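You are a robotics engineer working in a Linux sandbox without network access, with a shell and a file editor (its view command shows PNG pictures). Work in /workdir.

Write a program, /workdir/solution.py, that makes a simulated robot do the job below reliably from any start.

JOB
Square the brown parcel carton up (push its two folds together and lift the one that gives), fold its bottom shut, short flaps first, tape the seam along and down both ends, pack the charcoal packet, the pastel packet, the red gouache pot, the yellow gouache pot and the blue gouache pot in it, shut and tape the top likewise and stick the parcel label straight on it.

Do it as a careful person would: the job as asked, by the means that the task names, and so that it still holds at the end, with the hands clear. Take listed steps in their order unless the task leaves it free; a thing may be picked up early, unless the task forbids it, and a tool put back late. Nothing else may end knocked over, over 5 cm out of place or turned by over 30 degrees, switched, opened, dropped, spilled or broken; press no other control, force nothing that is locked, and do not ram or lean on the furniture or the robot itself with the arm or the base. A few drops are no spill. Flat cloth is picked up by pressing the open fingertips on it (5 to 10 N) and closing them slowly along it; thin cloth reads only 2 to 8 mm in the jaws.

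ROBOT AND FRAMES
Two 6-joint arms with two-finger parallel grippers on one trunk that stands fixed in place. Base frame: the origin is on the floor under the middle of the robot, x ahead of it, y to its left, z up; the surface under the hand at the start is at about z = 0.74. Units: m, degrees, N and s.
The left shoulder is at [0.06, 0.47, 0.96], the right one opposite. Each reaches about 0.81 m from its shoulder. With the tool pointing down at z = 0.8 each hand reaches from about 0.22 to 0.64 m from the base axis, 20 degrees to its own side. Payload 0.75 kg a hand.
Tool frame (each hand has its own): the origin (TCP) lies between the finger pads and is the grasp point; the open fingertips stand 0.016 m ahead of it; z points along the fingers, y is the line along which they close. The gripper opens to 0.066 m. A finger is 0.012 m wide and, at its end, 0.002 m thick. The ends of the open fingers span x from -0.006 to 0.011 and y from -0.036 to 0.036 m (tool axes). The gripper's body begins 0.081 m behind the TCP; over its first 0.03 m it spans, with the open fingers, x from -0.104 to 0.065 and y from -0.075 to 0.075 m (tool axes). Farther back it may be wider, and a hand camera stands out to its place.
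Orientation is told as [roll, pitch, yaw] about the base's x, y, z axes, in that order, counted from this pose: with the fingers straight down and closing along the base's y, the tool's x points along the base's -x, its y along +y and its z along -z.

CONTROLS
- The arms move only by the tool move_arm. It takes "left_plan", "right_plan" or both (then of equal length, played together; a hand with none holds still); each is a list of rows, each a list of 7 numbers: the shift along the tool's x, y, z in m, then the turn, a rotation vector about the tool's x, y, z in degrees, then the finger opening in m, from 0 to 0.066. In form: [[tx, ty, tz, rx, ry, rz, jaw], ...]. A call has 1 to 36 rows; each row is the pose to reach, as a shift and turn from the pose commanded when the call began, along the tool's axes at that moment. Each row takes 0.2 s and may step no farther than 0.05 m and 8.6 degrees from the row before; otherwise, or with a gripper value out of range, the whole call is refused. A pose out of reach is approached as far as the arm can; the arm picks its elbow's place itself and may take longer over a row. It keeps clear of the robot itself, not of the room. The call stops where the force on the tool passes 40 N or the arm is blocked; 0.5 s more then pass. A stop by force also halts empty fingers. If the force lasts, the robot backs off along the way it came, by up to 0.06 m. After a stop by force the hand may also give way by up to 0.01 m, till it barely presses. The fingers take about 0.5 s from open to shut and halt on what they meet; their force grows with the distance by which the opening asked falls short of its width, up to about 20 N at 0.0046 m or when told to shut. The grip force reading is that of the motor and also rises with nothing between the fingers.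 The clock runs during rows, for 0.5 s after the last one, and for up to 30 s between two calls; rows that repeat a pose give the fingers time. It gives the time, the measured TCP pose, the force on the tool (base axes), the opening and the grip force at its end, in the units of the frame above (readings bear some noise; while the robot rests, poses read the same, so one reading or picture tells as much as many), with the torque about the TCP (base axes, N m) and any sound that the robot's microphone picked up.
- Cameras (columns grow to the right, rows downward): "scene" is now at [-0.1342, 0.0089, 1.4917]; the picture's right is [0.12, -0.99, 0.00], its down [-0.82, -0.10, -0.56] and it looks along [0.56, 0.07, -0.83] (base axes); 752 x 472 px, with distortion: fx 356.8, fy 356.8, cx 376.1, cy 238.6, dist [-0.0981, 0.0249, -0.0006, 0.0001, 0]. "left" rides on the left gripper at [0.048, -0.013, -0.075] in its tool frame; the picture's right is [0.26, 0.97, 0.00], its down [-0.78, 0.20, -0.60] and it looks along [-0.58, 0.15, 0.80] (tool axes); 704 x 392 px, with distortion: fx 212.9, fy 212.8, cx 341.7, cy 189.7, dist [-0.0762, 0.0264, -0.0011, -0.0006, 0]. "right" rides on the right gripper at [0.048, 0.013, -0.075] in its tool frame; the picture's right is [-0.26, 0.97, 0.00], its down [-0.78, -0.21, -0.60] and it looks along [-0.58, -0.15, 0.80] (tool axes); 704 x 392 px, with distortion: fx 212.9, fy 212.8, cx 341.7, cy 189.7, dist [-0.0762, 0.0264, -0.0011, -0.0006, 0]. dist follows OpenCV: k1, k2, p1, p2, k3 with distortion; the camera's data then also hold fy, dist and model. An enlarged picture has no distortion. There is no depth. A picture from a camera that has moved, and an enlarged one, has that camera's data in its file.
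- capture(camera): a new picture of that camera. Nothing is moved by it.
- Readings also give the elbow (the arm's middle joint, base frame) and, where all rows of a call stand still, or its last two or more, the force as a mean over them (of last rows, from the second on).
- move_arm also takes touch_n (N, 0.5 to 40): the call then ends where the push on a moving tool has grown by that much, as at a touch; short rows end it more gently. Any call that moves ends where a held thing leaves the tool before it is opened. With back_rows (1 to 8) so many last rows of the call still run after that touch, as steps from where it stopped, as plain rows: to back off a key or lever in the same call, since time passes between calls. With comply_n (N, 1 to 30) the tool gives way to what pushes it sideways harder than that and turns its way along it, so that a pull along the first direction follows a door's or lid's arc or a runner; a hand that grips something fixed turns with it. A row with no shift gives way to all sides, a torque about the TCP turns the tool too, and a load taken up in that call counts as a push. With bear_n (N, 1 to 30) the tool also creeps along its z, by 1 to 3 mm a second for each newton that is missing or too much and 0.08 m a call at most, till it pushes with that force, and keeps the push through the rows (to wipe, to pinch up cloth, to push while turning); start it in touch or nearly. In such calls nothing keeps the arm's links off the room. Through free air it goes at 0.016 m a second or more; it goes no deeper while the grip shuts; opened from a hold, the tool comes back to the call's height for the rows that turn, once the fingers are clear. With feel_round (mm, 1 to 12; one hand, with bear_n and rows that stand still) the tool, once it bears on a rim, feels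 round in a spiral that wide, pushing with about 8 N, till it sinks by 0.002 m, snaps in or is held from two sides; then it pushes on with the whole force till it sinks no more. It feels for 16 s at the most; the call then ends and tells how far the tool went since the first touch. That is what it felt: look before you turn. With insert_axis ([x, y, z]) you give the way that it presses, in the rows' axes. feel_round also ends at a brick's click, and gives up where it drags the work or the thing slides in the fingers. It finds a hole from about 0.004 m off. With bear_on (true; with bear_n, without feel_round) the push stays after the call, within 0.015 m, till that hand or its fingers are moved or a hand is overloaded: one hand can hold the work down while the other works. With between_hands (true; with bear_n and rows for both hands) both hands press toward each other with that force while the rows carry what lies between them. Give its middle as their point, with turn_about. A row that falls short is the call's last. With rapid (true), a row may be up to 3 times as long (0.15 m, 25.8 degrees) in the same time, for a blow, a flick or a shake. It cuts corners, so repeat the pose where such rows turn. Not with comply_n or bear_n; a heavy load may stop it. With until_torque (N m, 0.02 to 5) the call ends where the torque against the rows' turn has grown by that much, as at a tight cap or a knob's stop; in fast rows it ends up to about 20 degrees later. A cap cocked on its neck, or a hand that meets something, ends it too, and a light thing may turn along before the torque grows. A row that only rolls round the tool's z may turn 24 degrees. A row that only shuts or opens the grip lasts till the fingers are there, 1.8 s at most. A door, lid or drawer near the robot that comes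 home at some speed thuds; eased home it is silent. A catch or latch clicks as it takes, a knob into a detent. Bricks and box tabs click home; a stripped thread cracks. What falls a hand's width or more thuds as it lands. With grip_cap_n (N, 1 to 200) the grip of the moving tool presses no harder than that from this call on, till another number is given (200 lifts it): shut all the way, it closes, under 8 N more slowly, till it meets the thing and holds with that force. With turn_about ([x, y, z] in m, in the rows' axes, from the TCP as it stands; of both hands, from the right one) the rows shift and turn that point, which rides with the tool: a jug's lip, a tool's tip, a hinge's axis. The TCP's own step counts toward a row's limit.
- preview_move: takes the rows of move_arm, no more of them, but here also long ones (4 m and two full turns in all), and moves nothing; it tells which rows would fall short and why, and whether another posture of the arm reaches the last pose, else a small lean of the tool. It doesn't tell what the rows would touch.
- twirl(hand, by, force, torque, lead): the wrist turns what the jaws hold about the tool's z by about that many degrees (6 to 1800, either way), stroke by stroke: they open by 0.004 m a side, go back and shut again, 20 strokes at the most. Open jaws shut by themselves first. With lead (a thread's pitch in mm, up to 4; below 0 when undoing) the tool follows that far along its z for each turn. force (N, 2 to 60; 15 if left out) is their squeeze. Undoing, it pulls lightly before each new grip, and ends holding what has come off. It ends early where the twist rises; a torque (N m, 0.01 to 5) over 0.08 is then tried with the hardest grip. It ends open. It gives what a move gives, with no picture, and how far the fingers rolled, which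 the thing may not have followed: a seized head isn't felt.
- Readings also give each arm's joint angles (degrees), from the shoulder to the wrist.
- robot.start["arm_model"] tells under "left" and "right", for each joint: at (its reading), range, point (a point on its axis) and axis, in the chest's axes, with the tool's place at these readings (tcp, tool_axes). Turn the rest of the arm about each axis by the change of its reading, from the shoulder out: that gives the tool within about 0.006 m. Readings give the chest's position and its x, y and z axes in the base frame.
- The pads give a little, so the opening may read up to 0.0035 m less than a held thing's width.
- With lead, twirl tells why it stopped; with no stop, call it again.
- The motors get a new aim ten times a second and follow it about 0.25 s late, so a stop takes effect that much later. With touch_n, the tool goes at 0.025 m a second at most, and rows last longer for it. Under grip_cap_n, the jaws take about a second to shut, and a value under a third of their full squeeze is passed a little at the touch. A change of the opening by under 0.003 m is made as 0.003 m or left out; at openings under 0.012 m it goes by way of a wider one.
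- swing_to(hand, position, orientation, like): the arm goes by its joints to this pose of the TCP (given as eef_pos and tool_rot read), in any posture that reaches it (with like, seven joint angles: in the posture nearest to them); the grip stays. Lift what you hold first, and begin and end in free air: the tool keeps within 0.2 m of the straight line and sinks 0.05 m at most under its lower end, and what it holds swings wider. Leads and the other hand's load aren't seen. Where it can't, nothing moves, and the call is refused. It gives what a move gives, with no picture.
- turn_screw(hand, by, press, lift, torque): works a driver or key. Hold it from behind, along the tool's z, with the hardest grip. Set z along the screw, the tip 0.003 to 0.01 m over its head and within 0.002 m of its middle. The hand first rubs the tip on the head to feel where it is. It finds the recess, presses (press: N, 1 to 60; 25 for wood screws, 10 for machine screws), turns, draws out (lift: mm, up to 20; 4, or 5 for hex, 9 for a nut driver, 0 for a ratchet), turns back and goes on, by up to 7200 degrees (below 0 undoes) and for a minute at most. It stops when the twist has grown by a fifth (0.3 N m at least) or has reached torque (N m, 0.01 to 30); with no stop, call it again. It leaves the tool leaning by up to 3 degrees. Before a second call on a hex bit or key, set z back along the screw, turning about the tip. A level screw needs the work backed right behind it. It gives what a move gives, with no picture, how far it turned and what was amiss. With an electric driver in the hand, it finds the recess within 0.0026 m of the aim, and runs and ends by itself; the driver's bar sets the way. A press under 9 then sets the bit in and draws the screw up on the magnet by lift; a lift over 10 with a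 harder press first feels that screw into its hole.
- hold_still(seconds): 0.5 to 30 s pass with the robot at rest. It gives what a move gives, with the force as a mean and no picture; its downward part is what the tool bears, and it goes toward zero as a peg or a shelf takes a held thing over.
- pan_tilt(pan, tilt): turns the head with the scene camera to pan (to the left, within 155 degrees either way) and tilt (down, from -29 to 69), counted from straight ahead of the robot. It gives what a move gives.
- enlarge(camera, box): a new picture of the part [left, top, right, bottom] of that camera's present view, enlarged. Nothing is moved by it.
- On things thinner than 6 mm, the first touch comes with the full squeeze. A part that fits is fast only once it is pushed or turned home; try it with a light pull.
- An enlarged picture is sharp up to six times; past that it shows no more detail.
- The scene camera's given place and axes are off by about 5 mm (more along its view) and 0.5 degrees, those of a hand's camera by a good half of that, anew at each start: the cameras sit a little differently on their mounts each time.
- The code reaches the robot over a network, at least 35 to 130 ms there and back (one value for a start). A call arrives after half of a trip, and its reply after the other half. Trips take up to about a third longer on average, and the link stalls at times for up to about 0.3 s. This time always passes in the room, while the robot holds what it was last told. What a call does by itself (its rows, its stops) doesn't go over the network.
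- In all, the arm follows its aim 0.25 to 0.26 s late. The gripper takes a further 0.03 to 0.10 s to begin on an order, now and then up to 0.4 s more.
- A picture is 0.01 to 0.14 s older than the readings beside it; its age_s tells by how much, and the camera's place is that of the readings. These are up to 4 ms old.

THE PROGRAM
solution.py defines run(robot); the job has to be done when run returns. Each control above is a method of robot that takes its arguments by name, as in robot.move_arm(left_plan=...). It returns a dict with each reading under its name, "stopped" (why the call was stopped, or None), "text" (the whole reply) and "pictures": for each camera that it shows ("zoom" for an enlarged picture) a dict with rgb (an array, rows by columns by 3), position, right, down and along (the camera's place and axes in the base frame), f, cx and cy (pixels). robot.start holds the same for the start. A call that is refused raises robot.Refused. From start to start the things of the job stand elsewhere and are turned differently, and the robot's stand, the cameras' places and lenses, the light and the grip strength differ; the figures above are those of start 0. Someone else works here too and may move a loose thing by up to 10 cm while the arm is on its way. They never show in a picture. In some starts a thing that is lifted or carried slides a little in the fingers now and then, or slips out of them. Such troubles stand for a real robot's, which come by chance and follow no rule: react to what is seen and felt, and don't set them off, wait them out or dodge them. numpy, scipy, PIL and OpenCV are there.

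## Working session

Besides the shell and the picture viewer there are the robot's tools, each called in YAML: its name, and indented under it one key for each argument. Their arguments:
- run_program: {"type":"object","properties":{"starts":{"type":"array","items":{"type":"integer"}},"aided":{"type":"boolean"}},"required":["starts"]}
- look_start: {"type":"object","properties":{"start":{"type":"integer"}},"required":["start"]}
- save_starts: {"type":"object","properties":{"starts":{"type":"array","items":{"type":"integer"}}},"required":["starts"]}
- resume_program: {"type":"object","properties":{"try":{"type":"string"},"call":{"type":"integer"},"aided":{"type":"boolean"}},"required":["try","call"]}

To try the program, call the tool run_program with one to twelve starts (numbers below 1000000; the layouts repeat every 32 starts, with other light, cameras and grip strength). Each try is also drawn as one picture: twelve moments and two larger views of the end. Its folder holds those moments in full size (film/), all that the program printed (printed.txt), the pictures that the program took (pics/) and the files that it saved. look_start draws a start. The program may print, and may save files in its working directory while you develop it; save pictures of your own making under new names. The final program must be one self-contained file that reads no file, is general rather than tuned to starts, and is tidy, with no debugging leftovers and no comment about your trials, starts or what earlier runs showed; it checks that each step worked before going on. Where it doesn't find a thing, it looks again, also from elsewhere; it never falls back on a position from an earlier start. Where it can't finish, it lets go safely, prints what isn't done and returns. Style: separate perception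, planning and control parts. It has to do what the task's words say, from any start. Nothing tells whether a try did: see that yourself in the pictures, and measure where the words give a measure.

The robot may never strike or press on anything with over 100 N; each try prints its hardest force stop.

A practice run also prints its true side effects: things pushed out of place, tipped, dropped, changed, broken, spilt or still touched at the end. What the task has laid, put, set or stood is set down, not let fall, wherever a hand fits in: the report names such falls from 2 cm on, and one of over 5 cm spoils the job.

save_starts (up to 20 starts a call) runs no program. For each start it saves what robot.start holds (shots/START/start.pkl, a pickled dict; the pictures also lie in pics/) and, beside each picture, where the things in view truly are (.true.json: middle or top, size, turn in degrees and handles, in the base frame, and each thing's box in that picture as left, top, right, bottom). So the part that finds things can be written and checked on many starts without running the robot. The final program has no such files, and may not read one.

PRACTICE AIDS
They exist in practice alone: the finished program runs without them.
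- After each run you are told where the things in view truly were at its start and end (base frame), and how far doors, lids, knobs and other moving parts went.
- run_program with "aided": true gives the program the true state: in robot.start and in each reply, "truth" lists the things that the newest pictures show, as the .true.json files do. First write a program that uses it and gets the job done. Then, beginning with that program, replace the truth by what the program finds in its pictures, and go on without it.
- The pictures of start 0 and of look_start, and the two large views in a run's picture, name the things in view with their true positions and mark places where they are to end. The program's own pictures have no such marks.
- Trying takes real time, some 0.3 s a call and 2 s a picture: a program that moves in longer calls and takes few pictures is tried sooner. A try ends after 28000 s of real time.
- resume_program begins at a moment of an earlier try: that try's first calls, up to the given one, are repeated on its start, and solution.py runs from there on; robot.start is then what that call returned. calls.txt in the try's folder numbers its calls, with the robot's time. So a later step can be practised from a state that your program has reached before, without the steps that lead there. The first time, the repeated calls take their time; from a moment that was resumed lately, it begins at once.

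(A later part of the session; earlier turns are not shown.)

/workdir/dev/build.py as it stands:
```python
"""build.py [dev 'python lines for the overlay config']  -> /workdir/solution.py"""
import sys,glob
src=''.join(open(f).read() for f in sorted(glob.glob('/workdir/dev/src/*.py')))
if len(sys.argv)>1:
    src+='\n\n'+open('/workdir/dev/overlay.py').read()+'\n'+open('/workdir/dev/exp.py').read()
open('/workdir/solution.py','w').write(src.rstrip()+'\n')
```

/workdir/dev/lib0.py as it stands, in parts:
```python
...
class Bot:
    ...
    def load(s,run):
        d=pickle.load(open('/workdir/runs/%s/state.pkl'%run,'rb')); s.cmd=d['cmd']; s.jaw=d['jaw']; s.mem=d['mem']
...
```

```bash
cd /workdir && cat dev/src/d_plan.py
```

```text
# ======================================================================================
# Planning: hand poses
# ======================================================================================

SIGN = {LEFT: -1, RIGHT: 1}  # the end of the carton's x axis at which each hand works


def pitched(direction, pitch):
    cos, sin = cos_sin(pitch)
    return cos * unit(direction) - sin * Z


def level_jaws(direction, pitch):
    """Tool axes along a level direction, pitched down, closing sideways and with the camera underneath."""
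    return tool_axes(pitched(direction, pitch), np.cross(Z, direction))


def with_point_at(point, rotation, local):
    """The tool pose that brings a point of the tool frame to a place."""
    return pose(point - rotation @ local, rotation)


def tip_corners(jaw):
    return FINGERTIP + block((-0.0055, 0.0055), (-jaw / 2 - 0.002, jaw / 2 + 0.002), (0.001,))


def touching(point, normal, rotation, jaw):
    """The fingertips over a point of a surface, with their nearest corner on it."""
    corners = tip_corners(jaw) @ rotation.T
    middle = corners.mean(axis=0)
    return pose(point - middle - normal * ((corners - middle) @ normal).min(), rotation)


def both(poses_of, *arguments):
    """Paths for both hands, from a function of the hand and one waypoint's arguments."""
    return {hand: [poses_of(hand, *values) for values in zip(*arguments)] for hand in HANDS}


def away(hand, tool):
    """A short way back along the fingers and up, as far as the arm easily reaches."""
    path = [backed(tool, 0.04), raised(backed(tool, 0.04), np.clip(1.0 - tool[2, 3], 0.0, 0.08))]
    return [tool] + [waypoint for waypoint in path if stretch(hand, waypoint) < 0.595]


# Making room --------------------------------------------------------------------------

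GUN_ASIDE = np.array([0.345, -0.295])
SQUARING_PLACE = np.array([0.485, 0.02, -90.0])


def outline(xs, ys, count=12):
    return block(np.linspace(*xs, count), np.linspace(*ys, count), (0.0,))


GUN_BULK = (drum(*GUN_ROLL[:2], ROLL_RADIUS, (0.0, 0.056)), block((-0.155, -0.03), (-0.03, 0.0), (0.0, 0.05)),
            block((-0.04, 0.0), (-0.03, 0.035), (0.0, 0.01)),
            np.vstack([drum(*GUN_ROLLER[:2], 0.016, (0.0, 0.058)), block((0.06,), (-0.03, 0.04), (0.0, 0.058))]))


def gun_hold(gun):
    """Straight down on the handle, with the hand's camera toward the roller."""
    return gun @ pose(GUN_HOLD + GUN_Z * Z, rolled(DOWN, 180))


def gun_aside(room, gun):
    """Where the gun lies least in the way: near the robot, and as far to the right as there is room."""
    def cost(frame):
        gap = room.around(place(frame, np.vstack(GUN_BULK)))
        return np.linalg.norm(frame[:2, 3] - GUN_ASIDE) + 0.0005 * abs(yaw_of(frame)) - 5 * min(gap, 0.012)

    return min((level(GUN_ASIDE[0], y, TABLE_Z, yaw) for y in np.arange(-0.295, -0.2, 0.005) for yaw in (-6, 0, 6)), key=cost)


def squaring_place(room):
    """Where the flat carton, with the fingers beside both its folds, has room."""
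    half = FLAT_HALF + CARD
    needed = np.vstack([outline((-half, half), (-0.137, 0.137), 30), outline((-half - 0.03, -half), (-0.045, 0.045)),
                        outline((half, half + 0.045), (-0.025, 0.025))])

    def cost(change):
        x, y, yaw = SQUARING_PLACE + change
        gap = room.around(place(level(x, y, TABLE_Z, yaw), needed))
        return np.linalg.norm(change * [1, 1, 0.004]) - 5 * min(gap, 0.012)

    changes = block(np.arange(-0.04, 0.021, 0.01), np.arange(-0.05, 0.051, 0.005), (-9, -6, -3, 0, 3, 6, 9))
    x, y, yaw = SQUARING_PLACE + min(changes, key=cost)
    return level(x, y, TABLE_Z, yaw)


def on_flat_carton(hand, flat, height):
    """The open fingertips over the flat carton's walls."""
    rotation = level_jaws(-SIGN[hand] * flat[:3, 0], 65)
    return touching(place(flat, [SIGN[hand] * 0.125, 0.0, 0.008 + height]), Z, rotation, JAW_OPEN)


# Squaring -----------------------------------------------------------------------------

FRONT_CORNER = FINGERTIP + [-0.0055, 0.0, 0.001]
KNIFE_EDGE = FINGERTIP + [0.0, -JAW_OPEN / 2, 0.001]
OVERBEND = 135
FOLD_HEIGHTS = (0.0, 0.002, -0.0015, 0.0035)  # the right fold gives only to a push at the level of its crease


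def at_fold(hand, flat, angle, squeeze, height=0.0):
    """The left fingertips at the left fold, or the right hand's lower fingertip at the right one.

    Up to square the right fold rises round the crease next to it. Beyond, it stays and the left fold rises.
    """
    crease = np.array([LENGTH - FLAT_HALF, 0.0, CARD])
    (cos, sin), (cos_over, sin_over) = cos_sin(min(angle, 90)), cos_sin(max(angle - 90, 0))
    right = crease + WIDTH * np.array([cos, 0.0, sin]) - 0.001 * Z
    left = crease + LENGTH * np.array([-cos_over, 0.0, sin_over])
    left += [np.interp(angle, [30, 90], [0, -CARD]), 0.0, np.interp(angle, [30, 90], [0.001, 0.012])]
    inward = -SIGN[hand] * unit(right - left)
    if hand == LEFT:
        rotation = level_jaws(flat[:3, 0], np.interp(angle, [35, 88, 120], [74, 43, 25]))
        return with_point_at(place(flat, left + squeeze * inward + height * Z), rotation, FRONT_CORNER)
    rotation = tool_axes(pitched(-flat[:3, 0], np.interp(angle, [10, 60, 90, 140], [75, 45, 45, 25])), Z)
    return with_point_at(place(flat, right + squeeze * inward + height * Z), rotation, KNIFE_EDGE)


def off_fold(hand, tool, flat):
    along = flat[:3, 0]
    offsets = (0.03 * (Z - along), 0.15 * Z - 0.05 * along) if hand == LEFT else (0.04 * along, 0.06 * (Z + along))
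    return [shifted(tool, offset) for offset in offsets]


# Moving the carton --------------------------------------------------------------------

FOLDING_PLACE = np.array([0.35, 0.0, -90.0])
BOTTOM_TAPING_PLACE, TOP_TAPING_PLACE = np.array([0.355, -0.07, -38.0]), np.array([0.374, -0.075, -37.0])
TIPPING_PLACE, PACKING_PLACE = np.array([0.40, 0.03, -90.0]), np.array([0.365, 0.05, -90.0])
BOTTOM_UP_Z, UPRIGHT_Z = TABLE_Z + LONG_HINGE + FLAP, TABLE_Z + LID


def standing(spot, height):
    return level(spot[0], spot[1], height, spot[2])


def round_short_flap(hand, carton, angle=90.0, bend=0.0, back=0.0):
    """The jaws round the free edge of a short flap, which is bent outward; the walls are at the given angle."""
    wall = np.array([*cos_sin(angle), 0.0])
    outward = SIGN[hand] * np.cross(wall, Z)
    flap = turn(wall, SIGN[hand] * bend) @ Z
    point = SIGN[hand] * LENGTH / 2 * X + CARD / 2 * outward + 0.04 * wall + SHORT_HINGE * Z + 0.062 * flap
    cos, sin = cos_sin(20)
    return backed(carton @ pose(point, tool_axes(-cos * flap - sin * wall, np.cross(flap, wall))), back)


def standing_up(carton, goal):
    """Frames that take the lying carton to where it stands."""
    lifted = pose([0.45, 0.02, 0.93], goal[:3, :3] @ turn(X, 90))
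    return [raised(carton, 0.01), raised(carton, 0.05), lifted, raised(blend(lifted, goal, 0.5), 0.025),
            raised(goal, 0.03), goal]


@dataclass(frozen=True)
class Hold:
    """Fingertips side by side on the end walls. They grip with their ends or their sides, but not aslant."""
    across: float
    height: float
    pitch: float
    jaw: float
    squeeze: float

    def at(self, hand, carton, gap):
        outward = SIGN[hand] * X
        point = (END + gap) * outward + [0.0, self.across, self.height]
        return carton @ touching(point, outward, level_jaws(-outward, self.pitch), self.jaw)

    def way_to(self, hand, carton):
        """From the side of the hand's shoulder, with the hand's body above the long flaps."""
        if not self.pitch:
            return [raised(self.at(hand, carton, 0.03), 0.1), self.at(hand, carton, 0.02)]
        above = replace(self, height=0.05, pitch=85).at(hand, carton, 0.02)
        nearer = carton[:3, 1] * np.sign((SHOULDER[hand] - carton[:3, 3]) @ carton[:3, 1])
        return [shifted(above, 0.06 * nearer + 0.04 * Z), above, self.at(hand, carton, 0.014)]


TIPPING_HOLD = Hold(-0.05, 0.0, 0, 0.05, 0.011)


def sliding_hold(carton):
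    return Hold(0.0, 0.015 if carton[2, 3] < BOTTOM_UP_Z - 0.01 else -0.025, 72, JAW_OPEN, 0.009)


def sliding(carton, goal):
    return [blend(carton, goal, share) for share in np.linspace(0, 1, 7)]


def tipping(carton):
    """Frames in which the carton is rolled onto its far wall, close above the table."""
    frames = []
    for angle in range(0, 91, 10):
        cos, sin = cos_sin(angle)
        middle = [np.interp(angle, [0, 90], [TIPPING_PLACE[0], 0.48]), TIPPING_PLACE[1], TABLE_Z + 0.02]
        frames.append(pose(middle + ((LONG_HINGE + FLAP) * cos + SIDE * sin) * Z, turn(Z, -90) @ turn(X, -angle)))
    return [raised(carton, 0.02)] + frames + [raised(frames[-1], -0.02)]


# Folding ------------------------------------------------------------------------------

PUSHING_JAW, HOLDING_JAW = 0.04, 0.052
SHORT_OVERBEND = 170
HOLDING_AXES = level_jaws(X - 0.35 * Y, 53)


def on_flap(hinge, inward, angle, rotation, jaw, depth=0.0, radius=0.05):
    """Fingertips on the outer face of a flap that is folded in by an angle, in the carton's frame."""
    cos, sin = cos_sin(angle)
    normal = sin * Z - cos * inward
    return touching(hinge + radius * (sin * inward + cos * Z) + (CARD / 2 - depth) * normal, normal, rotation, jaw)


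def on_short_flap(hand, carton, angle):
    """The hands' cameras face each other, for that is their slimmer side."""
    inward = -SIGN[hand] * X
    rotation = rolled(level_jaws(inward, np.interp(angle, [60, 150], [65, 88])), 180)
    return carton @ on_flap(SHORT_HINGE * Z - (END - CARD / 2) * inward, inward, angle, rotation, PUSHING_JAW)


def on_long_flap(hand, carton, angle, depth=0.0):
    """The left hand has the far flap and reaches it along the seam, so that it can go on to hold both."""
    inward = SIGN[hand] * Y
    hinge = LONG_HINGE * Z - (SIDE - CARD / 2) * inward
    if hand == RIGHT:
        return carton @ on_flap(hinge + np.interp(angle, [55, 90], [-0.02, 0.025]) * X, inward, angle,
                                level_jaws(Y - 0.4 * X, 53), PUSHING_JAW, depth, 0.058)
    rotation = level_jaws(X - np.interp(angle, [-40, 10], [1.1, 0.35]) * Y, np.interp(angle, [-40, 10], [42, 53]))
    return carton @ on_flap(hinge + np.interp(angle, [-40, 10, 55, 90], [0.019, 0.009, 0.009, -0.025]) * X, inward, angle,
                            rotation, HOLDING_JAW, depth, np.interp(angle, [30, 90], [0.062, 0.044]))


def spreading(hand, carton, angle):
    """The shut fingertips on the inner face of a long flap that is bent outward by an angle."""
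    outward = -SIGN[hand] * Y
    hinge = LONG_HINGE * Z + (SIDE - CARD / 2) * outward + SIGN[hand] * np.interp(angle, [-22, 0], [0.02, 0]) * X
    return carton @ on_flap(hinge, outward, angle, rolled(level_jaws(-SIGN[hand] * X, 66), 180), 0.0, radius=0.06)


def astride_seam(carton, depth):
    """The left fingertips on both long flaps, toward their near end."""
    return carton @ touching(np.array([-0.055, 0.0, LID - depth]), Z, HOLDING_AXES, HOLDING_JAW)


def beside_seam(carton, depth):
    """The left fingertips on the far flap, out of the tape gun's way."""
    return carton @ touching(np.array([-0.02, 0.06, LID - depth]), Z, level_jaws(X - 1.5 * Y, 47), HOLDING_JAW)


# Packing ------------------------------------------------------------------------------

# Where the goods stand, clear of the sweep of the short flaps, and the pitch at which the hand fits in there.
SLOTS = dict(zip(GOODS, ((-0.0485, 0.0, 82), (0.0485, 0.0, 82), (0.0, 0.05, 66), (0.0, 0.0, 80), (0.0, -0.05, 103))))
SPREAD = 36
CLEAR_OF_FLAPS = UPRIGHT_Z + SHORT_HINGE + FLAP + 0.018


def goods_grip(good, low=False):
    """The hand's pose in the frame of one of the goods. A low grip also takes a pot that lies on its side."""
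    height = good.size[2] + 0.001 if len(good.yaws) > 1 else 0.031 if low else 0.042
    return pose(height * Z, level_jaws(X, SLOTS[good][2]))


def within(carton, frame):
    return bool(np.all(np.abs(place(invert(carton), frame[:3, 3])[:2]) < (END, SIDE)))


def goods_hold(good, frame, carton, others):
    """The frame of a thing, turned for a hold that clears the carton's flaps and the other things."""
    def cost(turned):
        tool = turned @ goods_grip(good)
        hand = place(tool, np.vstack(HAND_SOLIDS))
        fingers = place(tool, block((0,), (-0.045, 0.045), (0,)))
        gap = min([np.linalg.norm(fingers[:, :2] - other[:2, 3], axis=1).min() for other in others], default=1)
        in_deck = np.minimum(DECK[:, 0].max() + 0.015 - hand[:, 0], DECK[0, 2] + 0.025 - hand[:, 2]).max()
        in_flaps = place(invert(carton), hand)[:, 0].max() + END + 0.015
        return abs(yaw_of(turned)) + 4000 * np.maximum([in_deck, in_flaps, 0.045 - gap], 0).sum()

    return min((frame @ level(0, 0, 0, yaw) for yaw in range(0, 360, 10 if len(good.yaws) == 1 else 180)), key=cost)


def into_slot(good, carton):
    """Frames of a thing from over the carton's near flap down to its place; it leans toward the middle."""
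    along, across, _ = SLOTS[good]
    floor = -LID + CARD * (2 if along else 1)
    slot = carton @ pose([along, across, floor], turn(Y, -150 * along) @ turn(Z, 90))
    high = carton @ level(-0.06, 0.0, CLEAR_OF_FLAPS - carton[2, 3], 90)
    inside = carton @ pose([along / 3, across / 2, 0.055], invert(carton)[:3, :3] @ slot[:3, :3])
    return [high, inside, shifted(slot, 0.032 * Z - 0.1 * along * carton[:3, 0]), slot]


# Taping -------------------------------------------------------------------------------

# Each waypoint: the roller's place along the seam, its height over the lid, and the rise of the handle.
OVER_FAR_END = (0.115, 0.04, 100)


@dataclass(frozen=True)
class Stroke:
    """The roller comes by some waypoints, is pressed on at the first of the next, rolls along those and leaves.

    Pressing changes a waypoint as given per metre; on the walls that makes up for the gun twisting in the jaws.
    It goes on by the extra depth once the tape takes. The spots are where the tape shows afterward.
    """
    coming: tuple
    rolling: tuple
    leaving: tuple
    pressing: tuple
    extra: float
    spots: tuple


def wall_spots(end):
    return tuple((end * END, 0, LID - depth) for depth in (0.013, 0.024, 0.035))


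def lid_spots(end):
    return tuple((end * along, 0, LID) for along in np.arange(0.006, 0.112, 0.013))


ON_WALL = END - 0.001 + ROLLER_RADIUS
UP_FAR_WALL = Stroke(((0.165, 0.045, 105), (0.168, -0.036, 117)),
                     tuple((ON_WALL, *rest) for rest in ((-0.038, 117), (-0.025, 117), (-0.01, 116), (0.005, 114), (0.03, 110))),
                     (OVER_FAR_END,), (-1, 0.35, 220), 0.008, wall_spots(1))
ALONG_FAR_HALF = Stroke(((0.108, 0.045, 100),),
                        ((0.108, ROLLER_RADIUS, 100), (0.07, ROLLER_RADIUS, 100), (0.008, ROLLER_RADIUS, 97)),
                        ((0.008, 0.035, 97),), (0, -1, 0), 0.004, lid_spots(1))
ALONG_NEAR_HALF = Stroke(((0.018, 0.045, 95),),
                         tuple((x, ROLLER_RADIUS, 93 + 60 * x) for x in (0.018, -0.025, -0.07, -0.122)),
                         ((-0.135, 0.035, 80),), (0, -1, 0), 0.002, lid_spots(-1))
DOWN_NEAR_WALL = Stroke(((-0.168, 0.045, 55), (-0.168, -0.006, 37)),
                        tuple((-ON_WALL, *rest) for rest in ((-0.014, 34), (-0.005, 34), (-0.02, 34), (-0.034, 34),
                                                             (-0.046, 34), (-0.046, 48))),
                        ((-0.16, -0.03, 52), (-0.165, 0.035, 60)), (1, 0.5, -230), 0.003, wall_spots(-1))
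STROKES = (UP_FAR_WALL, ALONG_FAR_HALF, ALONG_NEAR_HALF, DOWN_NEAR_WALL)
FIRM_LAG = 0.0105                 # the roller is held off its wanted place by this much when it presses well
SIDESTEPS = (0.0, 0.012, -0.012)  # across the seam, tried in turn while no tape takes


def behind_far_wall(carton):
    """The way to where the hand's camera looks back at the end wall that the scene camera cannot see."""
    return [carton @ pose(point, level_jaws(-X, 88)) for point in ([0.18, -0.08, LID + 0.055], [0.18, 0.0, LID + 0.008])]


def gun_on(carton, along, height, rise):
    """The gun over the seam; it leans a little toward the shoulder where the arm would be too stretched."""
    cos, sin = cos_sin(rise)
    handle = sin * Z - cos * X
    upright = np.column_stack([-handle, np.cross(Y, handle), -Y])

    def leaning(angle):
        return carton @ with_point_at(np.array([along, 0.0, LID + height]), turn(X, angle) @ upright, ROLLER)

    leans = [12, 6, 0]
    return leaning(np.interp(EASY_STRETCH, [stretch(RIGHT, leaning(lean) @ gun_grip()) for lean in leans], leans))


def laying_down(gun, grip):
    """Hand poses from where the hanging gun's roller meets the table, to where the gun lies as given."""
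    start = gun @ pose(np.zeros(3), turn(Y, 36)) @ grip
    lowest = place(start @ invert(grip), np.vstack(GUN_BULK))[:, 2].min()
    start = pose(np.r_[gun_hold(gun)[:2, 3], start[2, 3] + TABLE_Z - lowest], start[:3, :3])
    return [start, pose(place(gun, grip[:3, 3]), gun_hold(gun)[:3, :3])]


def beyond_carton(carton):
    """A gun pose on the way between its resting place and the far end of the seam."""
    return shifted(gun_on(carton, 0.15, 0.02, 105), -0.1 * carton[:3, 1])


def off_carton(carton, gun):
    """Gun poses that take the roller from wherever it is on the carton to over the far end of the seam."""
    along, across, _ = place(invert(carton) @ gun, ROLLER)
    if abs(across) > 0.05:
        return []
    if abs(along) < END:
        return [gun_on(carton, along, 0.05, 95), gun_on(carton, *OVER_FAR_END)]
    waypoints = [(0.168, 0.035, 105)] if along > 0 else [*DOWN_NEAR_WALL.leaving, (0.0, 0.05, 90)]
    return [gun_on(carton, *waypoint) for waypoint in waypoints + [OVER_FAR_END]]


def lifting(gun):
    return shifted(gun_hold(gun), [0.0, -0.015, 0.19])


def way_to_seam(gun, carton):
    """Gun poses from where it hangs over its resting place to beside the far end of the seam."""
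    high = shifted(lifting(gun) @ invert(gun_grip()), [0.0, -0.03, 0.08])
    return [high] + swung(high, beyond_carton(carton))


def swung(first, second, count=8):
    """Gun poses from one to the other, with the roller on a straight line."""
    middle = pose(ROLLER)
    return [blend(first @ middle, second @ middle, share) @ invert(middle) for share in np.linspace(0, 1, count + 1)[1:]]
```

```bash
cd /workdir && cat dev/src/a_base.py && sed -n '/^class Eyes/,$p' dev/src/c_view.py
```

```text
"""Squares a flat carton up, tapes its bottom, packs it, tapes its top and labels it.

Parts: measures, geometry, control (Arms), perception (Eyes), planning (hand poses) and the job.
Lengths are in metres and angles in degrees. Poses are 4 x 4 matrices in the base frame.
"""
import itertools
from contextlib import suppress
from dataclasses import dataclass, field, replace
from functools import partial

import cv2
import numpy as np
from scipy.ndimage import map_coordinates
from scipy.optimize import least_squares, minimize
from scipy.spatial.transform import Rotation

# ======================================================================================
# Measures
# ======================================================================================

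TABLE_Z, BOARD_Z, TABLE_HALF_WIDTH = 0.74, 0.748, 0.6
LEFT, RIGHT = "left", "right"
HANDS = (LEFT, RIGHT)
JAW_OPEN = 0.066
FULL_GRIP, GENTLE_GRIP = 200, 8
FINGERTIP = np.array([0.003, 0.0, 0.015])  # midway between the ends of the fingers, in the tool frame

# Carton frame: origin amid the walls, x along the seam, z toward the flaps being worked on.
LENGTH, WIDTH, WALL, FLAP, CARD = 0.24, 0.17, 0.10, 0.085, 0.004
END = LENGTH / 2 + CARD                 # outer face of an end wall
SIDE = WIDTH / 2 + CARD                 # outer face of a long wall
LID = 0.053                             # outer face of the shut long flaps
SHORT_HINGE, LONG_HINGE = 0.047, 0.051  # heights of the flaps' creases
FLAT_HALF = (LENGTH + WIDTH) / 2        # from the middle of the flat carton to a fold

# Gun frame, as it lies: x from the handle to the roller, z up.
GUN_Z = 0.029
GUN_ROLLER = np.array([0.1415, -0.0505, 0.0])
ROLLER = GUN_ROLLER + [0.0, 0.0, GUN_Z]
GUN_ROLL = np.array([0.036, 0.0085, 0.0])
GUN_HOLD = np.array([-0.050, -0.0155, -0.006])
GUN_MASS, GUN_WEIGHT_AT = 0.58, np.array([0.02, 0.0, GUN_Z])
GUN_HANG = 50  # the gun swings down by this angle in a light grip, till its handle rests on the hand
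ROLLER_RADIUS, ROLL_RADIUS, HANDLE_WIDTH = 0.012, 0.054, 0.022

LABEL_LENGTH, LABEL_WIDTH, LABEL_Z = 0.114, 0.076, 0.075


class Trouble(Exception):
    """A step cannot be carried out."""


class Slipped(Trouble):
    """What a hand held has left its jaws."""


# ======================================================================================
# Geometry
# ======================================================================================

X, Y, Z = np.eye(3)
DOWN = np.diag([-1.0, 1.0, -1.0])


def unit(vector):
    vector = np.asarray(vector, float)
    return vector / np.linalg.norm(vector)


def cos_sin(angle):
    return np.cos(np.radians(angle)), np.sin(np.radians(angle))


def turn(axis, angle):
    return Rotation.from_rotvec(unit(axis) * np.radians(angle)).as_matrix()


def rolled(rotation, angle):
    return rotation @ turn(Z, angle)


def turn_vector(rotation):
    return np.degrees(Rotation.from_matrix(rotation).as_rotvec())


def wrap(angle, period=360):
    return (angle + period / 2) % period - period / 2


def pose(position, rotation=np.eye(3)):
    matrix = np.eye(4)
    matrix[:3, :3], matrix[:3, 3] = rotation, position
    return matrix


def level(x, y, z, yaw):
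    return pose([x, y, z], turn(Z, yaw))


def yaw_of(frame):
    return np.degrees(np.arctan2(frame[1, 0], frame[0, 0]))


def invert(frame):
    return pose(-frame[:3, :3].T @ frame[:3, 3], frame[:3, :3].T)


def place(frame, points):
    """Points given in a frame, in that frame's parent."""
    return np.asarray(points, float) @ frame[:3, :3].T + frame[:3, 3]


def shifted(frame, offset):
    return pose(frame[:3, 3] + offset, frame[:3, :3])


def raised(frame, height):
    return shifted(frame, height * Z)


def backed(tool, distance):
    return shifted(tool, -distance * tool[:3, 2])


def blend(first, second, share):
    change = Rotation.from_matrix(first[:3, :3].T @ second[:3, :3]).as_rotvec()
    return pose(first[:3, 3] * (1 - share) + second[:3, 3] * share,
                first[:3, :3] @ Rotation.from_rotvec(share * change).as_matrix())


def apart(first, second):
    """Distance and angle between two poses."""
    change = invert(first) @ second
    return np.linalg.norm(change[:3, 3]), np.linalg.norm(turn_vector(change[:3, :3]))


def close(first, second, distance, angle):
    return bool(np.all(np.less(apart(first, second), (distance, angle))))


def block(xs, ys, zs):
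    return np.array(list(itertools.product(xs, ys, zs)), float)


def drum(x, y, radius, zs):
    return np.array([[x + radius * cos, y + radius * sin, z]
                     for cos, sin in map(cos_sin, range(0, 360, 15)) for z in zs])


def tool_axes(pointing, closing):
    z = unit(pointing)
    y = unit(closing - z * (closing @ z))
    return np.column_stack([np.cross(y, z), y, z])


class Eyes:
    """Takes the pictures, and finds things in them."""

    def __init__(self, arms):
        self.arms = arms
        self.calibration = Calibration()
        self.table_hue = (0.0, 0.0)
        self.lens = None

    def turn_head(self, pan):
        self.arms.call("pan_tilt", pan=pan, tilt=HEAD_TILT)
        self.lens = self.arms.call("capture", camera="scene")["pictures"]["scene"]

    def look(self, point, radius):
        """An enlarged picture that shows at least so much on every side of a point."""
        whole = View(self.lens)
        flat = (whole.project(point) - whole.centre) / whole.focal
        pixel = whole.centre + whole.focal * flat * (1 + self.lens.get("dist", [0])[0] * min(flat @ flat, 1.5))
        size = np.array(whole.light.shape[::-1])
        half = size * min(radius * whole.scale(point) / size[1], 0.5)
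        pixel = np.clip(pixel, half, size - half)
        reply = self.arms.call("enlarge", camera="scene", box=np.r_[pixel - half, pixel + half].astype(int).tolist())
        view = View(reply["pictures"]["zoom"], self.calibration.mount, self.table_hue)
        view.hide([DECK] + [corners for hand in HANDS
                            for corners in robot_solids(hand, self.arms.joints(hand), self.arms.width(hand))])
        return view

    def look_from(self, hand):
        """The middle of what a hand's camera sees."""
        picture = self.arms.call("enlarge", camera=hand, box=[140, 80, 560, 314])["pictures"]["zoom"]
        tool, told = self.arms.measured(hand), View(picture).told
        view = View(picture, invert(told) @ tool @ invert(self.arms.told(hand)[0]) @ told, self.table_hue)
        view.seen &= view.mask([place(tool, finger(side, self.arms.width(hand), 0.06, 0.002)) for side in (-1, 1)]) == 0
        keep('hand', picture, self.arms, mount=invert(told) @ view.camera, hue=self.table_hue)
        return view

    def learn_table_hue(self):
        self.table_hue = (0.0, 0.0)
        view = self.look(np.array([0.65, 0.15, TABLE_Z]), 0.25)
        spots = block(np.linspace(0.55, 0.85, 30), np.linspace(-0.05, 0.4, 30), (TABLE_Z,))
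        self.table_hue = tuple(np.median(view.sample(hue, spots)) for hue in (view.red, view.yellow))

    def sight_fingertips(self, hand):
        tool = self.arms.measured(hand)
        view = self.look(tool[:3, 3], 0.08)
        found = find_fingertips(view, tool, self.arms.width(hand))
        self.calibration.sightings += [(hand, self.arms.told(hand), point, view.told, (pixel - view.centre) / view.focal)
                                       for point, pixel in found]
        return len(found)

    def update_calibration(self):
        misfit = self.calibration.solve()
        for hand in HANDS:
            self.arms.set_offset(hand, self.calibration.offset[hand])
        return misfit

    def spot(self, thing, near, reach):
        """One look for a thing within a distance of a place."""
        centre = np.array([near[0], near[1], thing.foot])
        return locate(self.look(centre, reach + 0.55 * thing.size.max()), thing, near, reach)

    def insist(self, name, attempt):
        """What an attempt to see something gives. Failing a first look it looks wider, then from other places."""
        found = attempt(0.0)
        if found is None:
            for hand in self.arms.free_hands():
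                self.arms.park(hand)
            found = attempt(0.1)
        for pan in (25, -25):
            if found is None:
                self.turn_head(pan)
                found = attempt(0.2)
                self.turn_head(0)
        if found is None:
            raise Trouble(f"the {name} is not to be seen")
        return found

    def find(self, thing, near, reach=0.11):
        return self.insist(thing.name, lambda wider: self.spot(thing, near, reach + wider))

    def room(self, leaving):
        """The free room on the table once the given solids have left it."""
        return Room(self.look(np.array([0.42, 0.0, TABLE_Z]), 0.33), leaving)

    def carton(self, *expected, wider=0.0):
        """The carton as it is seen, in the likeliest of the given states, or None if none fits about there."""
        view = self.look(expected[0].frame[:3, 3], 0.3 + wider / 2)
        evidence = view.only_seen(brown(view))
        found = max((state.fitted(view, evidence) for state in expected),
                    key=lambda state: taken_in(view, evidence, state.solids()))
        shown, for_it, _ = agreement(view, evidence, found.solids())
        print('   seen', type(found).__name__, mm(found.frame[:2, 3]), round(yaw_of(found.frame)), np.round(getattr(found, 'angle', None) or found.long), round(shown, 2), round(for_it, 2), '| true', truebox())
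        return found if shown > 0.3 and for_it > 0.7 else None

    def find_carton(self, *expected):
        return self.insist("carton", lambda wider: self.carton(*expected, wider=wider))

    def held_gun(self):
        """The right hand's pose in the frame of the gun that it holds, or None if it is not seen there."""
        tool = self.arms.measured(RIGHT)
        view = self.look(place(tool @ invert(gun_grip()), GUN_ROLL + 0.02 * X), 0.17)
        evidence = view.only_seen(np.maximum(red(view), orange(view)))

        def solids(guess):
            return [place(tool @ invert(gun_grip(*guess)), corners) for corners in GUN_COLOURED]

        found = refine(view, evidence, solids, [GUN_HANG, 0.0], [5, 0.008])
        shown, for_it, _ = agreement(view, evidence, solids(found))
        print('   gun', found[0].round(), mm(found[1]), round(shown, 2), round(for_it, 2), 'roller err', rollererr(tool @ invert(gun_grip(*found))))
        plausible = abs(found[0] - GUN_HANG) < 16 and abs(found[1]) < 0.03
        return gun_grip(*found) if plausible and shown > 0.5 and for_it > 0.4 else None
```

```bash
cd /workdir && sed -n '/^class Arms/,$p' dev/src/b_control.py
```

```text
class Arms:
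    """Moves the hands along wanted poses, making up for the joints' sag and friction."""

    def __init__(self, robot):
        self.robot = robot
        self.reading = robot.start
        self.sounds = []
        self.busy = set()
        self.adrift = set()  # hands whose commanded pose is known only roughly
        self.load = {hand: NO_LOAD for hand in HANDS}
        self.offset = {hand: np.zeros(6) for hand in HANDS}
        self.trim = {hand: np.zeros(6) for hand in HANDS}
        self.jaw = {hand: min(self.width(hand), JAW_OPEN) for hand in HANDS}
        self.aim = {hand: self._aim_here(hand) for hand in HANDS}

    def call(self, name, **arguments):
        try:
            reply = getattr(self.robot, name)(**arguments)
        except self.robot.Refused as refusal:
            raise Trouble(f"{name} was refused: {refusal}") from refusal
        if "left_eef_pos" in reply:
            self.reading = reply
        self.sounds += [sound.strip() for sound in str(reply.get("heard") or "").split(",") if sound]
        return reply

    def told(self, hand):
        """The tool pose and the joint angles as the motors read them."""
        rotation = Rotation.from_euler("xyz", self.reading[hand + "_tool_rot"], degrees=True)
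        return (pose(self.reading[hand + "_eef_pos"], rotation.as_matrix() @ DOWN),
                np.delete(self.reading[hand + "_joint angles"], 2))

    def measured(self, hand):
        return corrected(hand, *self.told(hand), self.offset[hand])

    def joints(self, hand):
        return self.told(hand)[1] + self.offset[hand]

    def width(self, hand):
        return self.reading[hand + "_grip_width"]

    def force(self, hand):
        """The force on the tool; the joints' friction shows in it too."""
        return np.array(self.reading[hand + "_wrist_force"])

    def wanted(self, hand):
        return self.aim[hand].wanted

    def lag(self, hand):
        """How far the hand is held off its wanted place; it grows with the force of a contact."""
        return self.measured(hand)[:3, 3] - self.wanted(hand)[:3, 3]

    def set_offset(self, hand, offset):
        """Takes on new errors of the joint readings; the hand stays where it is."""
        aim = self.aim[hand]
        aim.joints = aim.joints + offset - self.offset[hand]
        aim.wanted, self.offset[hand] = tool_at(hand, aim.joints), offset

    def free_hands(self):
        """The hands that hold nothing and are up in the air."""
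        return [hand for hand in HANDS if hand not in self.busy and self.wanted(hand)[2, 3] > TABLE_Z + 0.07]

    def _aim_here(self, hand):
        here = self.measured(hand)
        joints = nearest_posture(hand, here, self.joints(hand))
        return Aim(here, self.joints(hand) if joints is None else joints, self.told(hand)[0])

    def _aim_next(self, hand, last, joints, wanted):
        drag = np.clip(last.drag + (joints - last.joints) / 0.12, -1, 1)
        sag, friction = sag_and_friction(hand, joints, self.load[hand])
        command = tool_at(hand, joints - self.offset[hand] + sag + friction * drag + self.trim[hand])
        return Aim(wanted, joints, command, drag)

    def _aims_along(self, hand, path):
        aims = [self.aim[hand]]
        for wanted in path:
            joints = nearest_posture(hand, wanted, aims[-1].joints)
            if joints is None or np.abs(joints - aims[-1].joints).max() > 100:
                raise Trouble(f"the {hand} hand cannot reach {wanted[:3, 3].round(2)}")
            aims.append(self._aim_next(hand, aims[-1], joints, wanted))
        return aims

    def _send(self, aims, options):
        """Plays lists of aims, the first of each being the present one. False after a stop."""
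        commands = subdivide({hand: [aim.command for aim in aims[hand]] for hand in aims}, ROW_STEP, ROW_ANGLE)
        origins = {hand: aims[hand][0].command for hand in aims}
        count = len(next(iter(commands.values())))
        for part in np.array_split(np.arange(count), -(-count // MAX_ROWS)):
            plans = {}
            for hand in aims:
                plans[hand + "_plan"] = self._rows(hand, [invert(origins[hand]) @ commands[hand][index] for index in part])
                origins[hand] = commands[hand][part[-1]]
            idle = {hand: self.told(hand)[0] for hand in HANDS if hand not in aims}
            reply = self.call("move_arm", **plans, **options)
            if reply["stopped"] or any("out of reach" in key for key in reply):
                self.adrift.update(aims)
                self.aim.update({hand: self._aim_here(hand) for hand in aims})
                if reply["stopped"]:
                    self._restore(idle)
                if "left the tool" in (reply["stopped"] or ""):
                    raise Slipped("something has slipped out of the jaws")
                return False
        self.aim.update({hand: aims[hand][-1] for hand in aims})
        return True

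    def _restore(self, idle):
        """A stop also turns the command of a resting hand into its measured pose; this gives the old one again."""
        for hand, tool in idle.items():
            self.adrift.add(hand)
            steps = subdivide({hand: [np.eye(4), invert(tool) @ self.aim[hand].command]}, ROW_STEP, ROW_ANGLE)[hand]
            self.call("move_arm", **{hand + "_plan": self._rows(hand, steps)})

    def _rows(self, hand, changes):
        return [[*change[:3, 3].tolist(), *turn_vector(change[:3, :3]).tolist(), float(self.jaw[hand])]
                for change in changes]

    def move(self, paths, step=0.025, angle=5.5, jaws=None, hold=0, **options):
        """Moves hands together through their waypoints. False if a force stopped them."""
        paths = {hand: [path] if isinstance(path, np.ndarray) else list(path) for hand, path in paths.items()}
        count = max(map(len, paths.values()), default=1)
        for hand, opening in (jaws or {}).items():
            self.jaw[hand] = opening
            paths.setdefault(hand, [self.wanted(hand)] * count)
        fine = subdivide({hand: [self.wanted(hand)] + path for hand, path in paths.items()}, step, angle)
        return self._send({hand: self._aims_along(hand, path + path[-1:] * hold) for hand, path in fine.items()},
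                          options)

    def follow(self, paths, tries=3, despite_slip=False, **options):
        """As move, but after a stop it goes on from the nearest part of the paths."""
        paths = {hand: [path] if isinstance(path, np.ndarray) else list(path) for hand, path in paths.items()}
        paths = subdivide({hand: [self.wanted(hand)] + path for hand, path in paths.items()},
                          options.get("step", 0.025), options.get("angle", 5.5))
        for _ in range(tries):
            try:
                if self.move(paths, **options):
                    return
            except Slipped:
                if not despite_slip:
                    raise
            gaps = sum(np.array([apart(self.measured(hand), tool) for tool in path]) @ [1, 0.003]
                       for hand, path in paths.items())
            paths = {hand: path[int(np.argmin(gaps)):] for hand, path in paths.items()}
        raise Trouble("something is in the way of the hands")

    def grip(self, jaws, force=None):
        options = {} if force is None else {"grip_cap_n": force}
        self.move({}, jaws=jaws, hold=3 if force is None else 7, **options)

    def wait(self, seconds):
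        self.call("hold_still", seconds=seconds)

    def synchronise(self, hand):
        """Gives an absolute command near where the hand is, for the relative moves to count from."""
        joints = self.aim[hand].joints
        aim = self._aim_next(hand, self.aim[hand], joints, tool_at(hand, joints))
        angles = Rotation.from_matrix(aim.command[:3, :3] @ DOWN).as_euler("xyz", degrees=True)
        self.call("swing_to", hand=hand, position=aim.command[:3, 3].tolist(), orientation=angles.tolist(),
                  like=np.insert(joints, 2, 0).tolist())
        self.aim[hand] = aim
        self.adrift.discard(hand)

    def anchor(self, hand):
        """Synchronises a hand that is in free air, if there is cause for it and its posture allows."""
        if hand in self.adrift or np.linalg.norm(self.lag(hand)) > 0.009:
            with suppress(Trouble):
                self.synchronise(hand)

    def glide(self, hand, stations):
        """Goes by the joints through the given postures, in free air."""
        self.trim[hand] = np.zeros(6)
        for _ in range(3):
            aims = [self.aim[hand]]
            for joints in joint_steps(aims[0].joints, stations):
                aims.append(self._aim_next(hand, aims[-1], joints, tool_at(hand, joints)))
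            if self._send({hand: aims}, {}):
                return self.anchor(hand)
            steps = np.array([aim.joints for aim in aims])
            stations = steps[np.abs(steps - self.aim[hand].joints).sum(axis=1).argmin():]
        raise Trouble(f"the {hand} arm is blocked")

    def park(self, hand):
        """Takes a hand that is clear of things out of the camera's view."""
        joints = self.aim[hand].joints
        if not self.parked(hand):
            self.glide(hand, [parked(joints)])

    def parked(self, *hands):
        return any(np.abs(self.aim[hand].joints[:3] - PARK_JOINTS[:3]).max() < 5 for hand in hands)

    def travel(self, hand, path):
        """Goes to the start of a path in a posture that suits all of it."""
        now = self.aim[hand].joints
        joints = posture_for(hand, path, now)
        if joints is None:
            raise Trouble(f"the {hand} hand has no posture for {path[0][:3, 3].round(2)}")
        self.glide(hand, way_between(hand, now, joints))

    def take_up_lag(self, *hands):
        """From the next move on, makes up for what the hands now lag by in free air."""
        for hand in hands:
            joints = nearest_posture(hand, self.measured(hand), self.aim[hand].joints)
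            if joints is not None:
                self.trim[hand] = np.clip(self.trim[hand] + self.aim[hand].joints - joints, -3, 3)

    def feel_down(self, hand, depth=0.012):
        """Lowers a hand by small steps until it rests on something. False if it meets nothing."""
        for _ in range(int(depth / 0.002) + 1):
            before = self.measured(hand)[2, 3]
            if not self.move({hand: raised(self.wanted(hand), -0.002)}, hold=1):
                return False
            if before - self.measured(hand)[2, 3] < 0.0005 and self.lag(hand)[2] > 0.002:
                return True
        return False
```

```bash
cd /workdir && cat dev/overlay.py | head -120; cat dev/exp.py; cat dev/chain.sh dev/out.sh; ls -d */ | head -20
```

```text
# ---- DEV OVERLAY ----
import sys,pickle,glob,copy,traceback,time,os
np.set_printoptions(precision=3,suppress=True,linewidth=200)
mm=lambda v:np.round(np.asarray(v)*1e3).astype(int)
class DEV: n=0; log=[]; snaps={}; truth={}; shots=[]; job=None; dry=False
_call=Arms.call
def _dcall(s,name,**kw):
    r=_call(s,name,**kw); DEV.n+=1
    for t in r.get('truth',[]): DEV.truth[t['name'].replace('brown parcel ','')]=t
    DEV.now={t['name'].replace('brown parcel ',''):t for t in r.get('truth',[])}
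    DEV.log.append((DEV.n,name,{k:v for k,v in kw.items() if 'plan' not in k},{k:v for k,v in r.items() if k not in('pictures','text')},{h:s.aim[h].wanted for h in HANDS}))
    if r.get('stopped'): print(f'  [{DEV.n}] STOP',r['stopped'][:70])
    if r.get('heard') and 'rip' not in r['heard'] and 'snap' not in r['heard']: print(f'  [{DEV.n}] heard',r['heard'])
    return r
Arms.call=_dcall
def show(arms,tag,hs=HANDS,q=False):
    print(f'[{DEV.n}] {tag}',' | '.join(f"{h[0]} p{mm(arms.measured(h)[:3,3])} e{mm(arms.lag(h))} w{arms.width(h)*1e3:.0f}"+(f" q{arms.joints(h).round().astype(int)}" if q else "") for h in hs))
def angles(*keys):
    print('   T',' '.join(sorted('%s=%d'%(''.join(w[0] for w in n.split()[1:3]),t['now']) for n,t in DEV.now.items() if 'now' in t and (not keys or any(k in n for k in keys)))))
def keep(tag,pic,arms,**extra):
    DEV.shots.append(dict(tag=tag,n=DEV.n,pic={**pic,'rgb':cv2.imencode('.png',pic['rgb'])[1]},truth=copy.deepcopy(DEV.truth),now=copy.deepcopy(DEV.now),tool={h:arms.measured(h) for h in HANDS},width={h:arms.width(h) for h in HANDS},**extra))
import io
class _P(pickle.Pickler):
    def persistent_id(s,o):
        if o is DEV.robot: return '@robot'
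        if isinstance(o,Thing): return '#'+o.name
        if isinstance(o,Stroke): return '$%d'%STROKES.index(o)
        if isinstance(o,type) and globals().get(o.__name__) is o and o.__module__==__name__: return o.__name__
class _U(pickle.Unpickler):
    def persistent_load(s,k): return DEV.robot if k=='@robot' else STROKES[int(k[1:])] if k[0]=='$' else [t for t in GOODS+(GUN,LABEL,FLAT_CARTON) if t.name==k[1:]][0] if k[0]=='#' else globals()[k]
def _dumps(o):
    import copyreg
    def red(x): return (object.__new__,(type(x),),x.__dict__)
    f=io.BytesIO(); p=_P(f); p.dispatch_table={c:red for c in globals().values() if isinstance(c,type) and c.__module__==__name__ and not issubclass(c,Exception)}; p.dump(o); return f.getvalue()
def snap(name):
    j=DEV.job; j.arms.reading={k:v for k,v in j.arms.reading.items() if k!='pictures'}
    DEV.snaps[name]=(DEV.n,_dumps((j,DEV.truth))); print(f'== {name} @{DEV.n} t={j.arms.reading.get("t")}')
def restore(run,name,start="*"):
    C=[]
    for f in sorted(glob.glob('/workdir/runs/%03d_start%s/snap.pkl'%(run,start))):
        S=pickle.load(open(f,'rb'))
        if name not in S: continue
        j,t=_U(io.BytesIO(S[name][1])).load(); r=j.arms.reading; r0=DEV.robot.start
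        C.append((sum(np.abs(np.subtract(r[h+'_joint angles'],r0[h+'_joint angles'])).sum() for h in HANDS)+abs(r['t']-r0['t']),len(C),S,j,t,f))
    d,_,DEV.snaps,DEV.job,DEV.truth,f=min(C); DEV.n=DEV.snaps[name][0]; vars(DEV.job.arms).setdefault("adrift",set()); DEV.now=dict(DEV.truth); print('restored',f[14:-9],name,round(d,1)); return DEV.job
def truebox():
    T=DEV.now
    try:
        W={k:np.array(T['carton %s wall'%k]['centre']) for k in('left','right') if 'carton %s wall'%k in T}
        if len(W)==2:
            c=(W['left']+W['right'])/2; u=W['right']-W['left']; return '%s y%.0f'%(mm(c),np.degrees(np.arctan2(u[1],u[0])))
        t=T['carton inside']; return 'in %s y%s'%(mm(t['top']),t['yaw'])
    except KeyError: return None
_look=Eyes.look
def _dlook(s,point,radius,*a,**k):
    c=s.arms.call
    def cc(name,**kw):
        r=c(name,**kw)
        if 'zoom' in r.get('pictures',{}): keep(sys._getframe(3).f_code.co_name,r['pictures']['zoom'],s.arms,mount=s.calibration.mount,hue=s.table_hue,q={h:s.arms.joints(h) for h in HANDS})
        return r
    s.arms.call=cc
    try: return _look(s,point,radius,*a,**k)
    finally: del s.arms.call
Eyes.look=_dlook
def truegun(like):
    t=DEV.now.get('red tape gun')
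    if DEV.dry or not t: return None
    c=np.array(t['centre']); R=Rotation.align_vectors([np.array(t['handles'][0])-c,like[:3,1]],[[-.094,-.0165,0],Y],weights=[np.inf,1])[0].as_matrix()
    return pose(c-GUN_Z*R[:,2],R)
def rollererr(G):
    T=truegun(G); return None if T is None else mm(place(invert(G),place(T,ROLLER))-ROLLER)
def trueframe(like):
    T=DEV.now; t=T.get('carton inside')
    if not t: return like
    return level(*t['top'][:2],like[2,3],yaw_of(like)+wrap(t['yaw']-yaw_of(like),180))
def gunrep(J,w):
    if DEV.dry: return
    C=trueframe(J.carton.frame); T=truegun(J.arms.measured(RIGHT)@invert(J.grip)); L=invert(C)@T if T is not None else np.eye(4); r=DEV.log[-1][3]
    return ' '.join(map(str,(DEV.n,*mm(w[:2]),int(w[2]),'>',*mm(place(L,ROLLER)-LID*Z),round(np.degrees(np.arctan2(-L[2,0],L[0,0]))),'e',*mm(J.roller_lag()@C[:3,:3])[::2],'b',*mm(C[:2,3]),round(yaw_of(C)))))
def cal(J): c=J.eyes.calibration; print('cal',len(c.sightings),len(c.touches)//3,mm(c.mount[:3,3]),turn_vector(c.mount[:3,:3]).round(1),c.offset[LEFT].round(1),c.offset[RIGHT].round(1))
def tru(name):
    t=DEV.truth.get(name); return t and '%s %s y%s t%s'%(name,mm(t.get('centre',t.get('top'))),t.get('yaw'),t.get('tilt'))
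def fr(F): return 'None' if F is None else '%s y%.0f'%(mm(F[:3,3]),yaw_of(F))
def dev_run(robot,main):
    sys.stdout=open('out.txt','w',buffering=1); DEV.dry=getattr(robot,'dry',False) is True; DEV.robot=robot
    try: main(robot)
    except Exception: print(' < '.join('%s:%d'%(f.name,f.lineno) for f in traceback.extract_tb(sys.exc_info()[2])[::-1][:7]),'\nERROR',repr(sys.exc_info()[1])[:300])
    finally:
        pickle.dump(DEV.log,open('log.pkl','wb')); pickle.dump(DEV.snaps,open('snap.pkl','wb')); pickle.dump(DEV.shots,open('shots.pkl','wb'))
def farwall(J):
    C=J.carton.frame; T=C@pose([.17,-.02,LID+.03],level_jaws(-X,88)); J.arms.travel(RIGHT,[raised(T,.04),T]); J.arms.follow({RIGHT:T})
    keep('farwall',J.arms.call('capture',camera='right')['pictures']['right'],J.arms); J.arms.follow({RIGHT:raised(T,.04)}); J.park([RIGHT])
def inhand(J,good,grip):
    t=DEV.now.get(good.name)
    if DEV.dry or not t: return
    C=trueframe(J.carton.frame); W=J.arms.measured(LEFT)@invert(grip)
    print('    in box',mm(place(invert(C),t['centre'])+[0,0,LID-good.size[2]/2]),'y',round(wrap(t['yaw']-yaw_of(C)-90,180)),'t',t.get('tilt'),'| told',mm(place(invert(J.carton.frame),W[:3,3])+LID*Z),'box',mm(C[:2,3]),round(yaw_of(C)))
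def holdrep(arms):
    T=DEV.now
    try:
        c=np.array(T['carton left wall']['centre']); z=unit(c-T['carton left top flap']['centre']); p=place(arms.measured(LEFT),FINGERTIP)-c
        return 'hold z %d rest %d wallz %d F %d %d'%(p@z*1e3,np.linalg.norm(p-z*(p@z))*1e3,c[2]*1e3,arms.force(LEFT)[1],arms.force(RIGHT)[1])
    except KeyError: return '-'
FROM=(59,'s4',4); TO=5
def main(robot):
    if FROM: J=restore(*FROM[:2]); first=FROM[2]
    else: J=DEV.job=Job(robot); first=0
    for i,(name,step) in list(enumerate(J.steps()))[first:TO]:
        J.attempt(step); snap('s%d'%(i+1))
        if i==0: cal(J)
def run(robot): dev_run(robot,main)
#!/bin/bash
# chain.sh FROM TO : builds the dev program that runs steps FROM..TO
cd /workdir; (echo "FROM=${1:-None}; TO=${2:-None}"; cat dev/exp_chain.py) > dev/exp.py; python3 dev/build.py dev
#!/bin/bash
# out.sh [regex]: out.txt of every start of the newest run
cd /workdir; N=${N:-$(ls runs | grep -E '^[0-9]' | sort -n | tail -1 | cut -c1-3)}
for d in runs/${N}_*; do echo "#### $d"; grep -E "${1:-.}" $d/out.txt | cut -c1-${W:-170} | tail -${T:-60}; done
dev/
pics/
runs/
shots/
start0/
```

```bash
cd /workdir && python3 - <<'E'
import json,glob
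for f in glob.glob('shots/0/**/*scene*.true.json',recursive=True)[:1]:
    d=json.load(open(f))
    L=d if isinstance(d,list) else d.get('things',d)
    for t in L:
        if any(k in t['name'] for k in('label','feeder','leaflet','cloth','peel')): print(t)
E
ls runs | tail -12; ls runs/059_start0/pics | wc -l; grep -n "LABEL" dev/src/c_view.py; cat dev/ds.py | head -40
```

```text
{'name': 'parcel label', 'centre': [0.384, -0.462, 0.815], 'size': [0.076, 0.114, 0.0], 'yaw': -90.0, 'tilt': 0, 'foot_top_z': [0.814, 0.816], 'box': [584, 238, 620, 260]}
054_start5
055_start5
056_start5
057_start5
058_start5
059_start0
059_start1
059_start2
059_start6
059_start7
060_start1
061_start6
196
216:LABEL = Thing("label", (block((-LABEL_LENGTH / 2, LABEL_LENGTH / 2), (-LABEL_WIDTH / 2, LABEL_WIDTH / 2), (0,)),),
217:              white, TABLE_Z + LABEL_Z, range(-90, 90, 5))
import sys,glob,pickle,cv2,numpy as np,os
sys.dont_write_bytecode=True
for f in sorted(glob.glob('/workdir/dev/src/*.py')): exec(compile(open(f).read(),f,'exec'))
np.set_printoptions(precision=3,suppress=True,linewidth=200)
mm=lambda v:np.round(np.asarray(v)*1e3).astype(int)
def folders(run): return sorted(glob.glob('/workdir/runs/%03d_*'%run),key=lambda d:int(d.split('start')[-1]))
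def shots(run,tag=None,start=None):
    out=[]
    for d in folders(run):
        st=int(d.split('start')[-1])
        if start is not None and st not in np.atleast_1d(start) or not os.path.exists(d+'/shots.pkl'): continue
        for s in pickle.load(open(d+'/shots.pkl','rb')):
            if tag is None or s['tag'].startswith(tag):
                s['pic']['rgb']=cv2.imdecode(s['pic']['rgb'],1); s['start']=st; s['run']=run; out.append(s)
    return out
def tile(ims,cols,scale=1,labels=None,out='/workdir/dev/a.png'):
    h,w=ims[0].shape[:2]; w,h=int(w*scale),int(h*scale); I=[]
    for i,im in enumerate(ims):
        im=cv2.resize(np.ascontiguousarray(im[:,:,::-1] if im.ndim==3 else np.dstack([im]*3)),(w,h),interpolation=cv2.INTER_AREA)
        if labels: cv2.putText(im,str(labels[i]),(3,14),0,.5,(0,0,0),3); cv2.putText(im,str(labels[i]),(3,14),0,.5,(0,255,255),1)
        I.append(im)
    I+=[np.zeros_like(I[0])]*(-len(I)%cols); cv2.imwrite(out,np.vstack([np.hstack(I[i:i+cols]) for i in range(0,len(I),cols)]))
def sheet(S,cols,scale): tile([s['pic']['rgb'] for s in S],cols,scale,['%d %s %d'%(s['start'],s['tag'],s['n']) for s in S])
def proj(c,P):
    P=np.atleast_2d(P)-c['position']; z=P@c['along']; x=P@c['right']/z; y=P@c['down']/z
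    k1,k2,p1,p2,k3=c.get('dist',[0]*5); r=x*x+y*y; g=1+k1*r+k2*r*r
    return np.column_stack([c['f']*(x*g+2*p1*x*y+p2*(r+2*x*x))+c['cx'],c.get('fy',c['f'])*(y*g+p1*(r+2*y*y)+2*p2*x*y)+c['cy']])
def onz(c,uv,z):
    uv=np.atleast_2d(np.asarray(uv,float)); K=np.array([[c['f'],0,c['cx']],[0,c.get('fy',c['f']),c['cy']],[0,0,1]])
    n=cv2.undistortPointsIter(uv.reshape(-1,1,2),K,np.asarray(c.get('dist',np.zeros(5)),float),None,None,(3,40,1e-8)).reshape(-1,2)
    d=n[:,:1]*c['right']+n[:,1:]*c['down']+c['along']; return c['position']+d*((z-c['position'][2])/d[:,2:])
def cuboid(t):
    s=np.array(t['size'])/2; return place(level(*t['centre'],t['yaw']),np.array(list(itertools.product(*[(-x,x) for x in s]))))
def nudged(c,v):
    R=Rotation.from_rotvec(v[3:]).as_matrix(); return {**c,'position':c['position']+v[:3],**{k:R@c[k] for k in('right','down','along')}}
def truecam(S):
    """camera correction from truth boxes"""
    obs=[]
    for s in S:
        H,W=s['pic']['rgb'].shape[:2]
```

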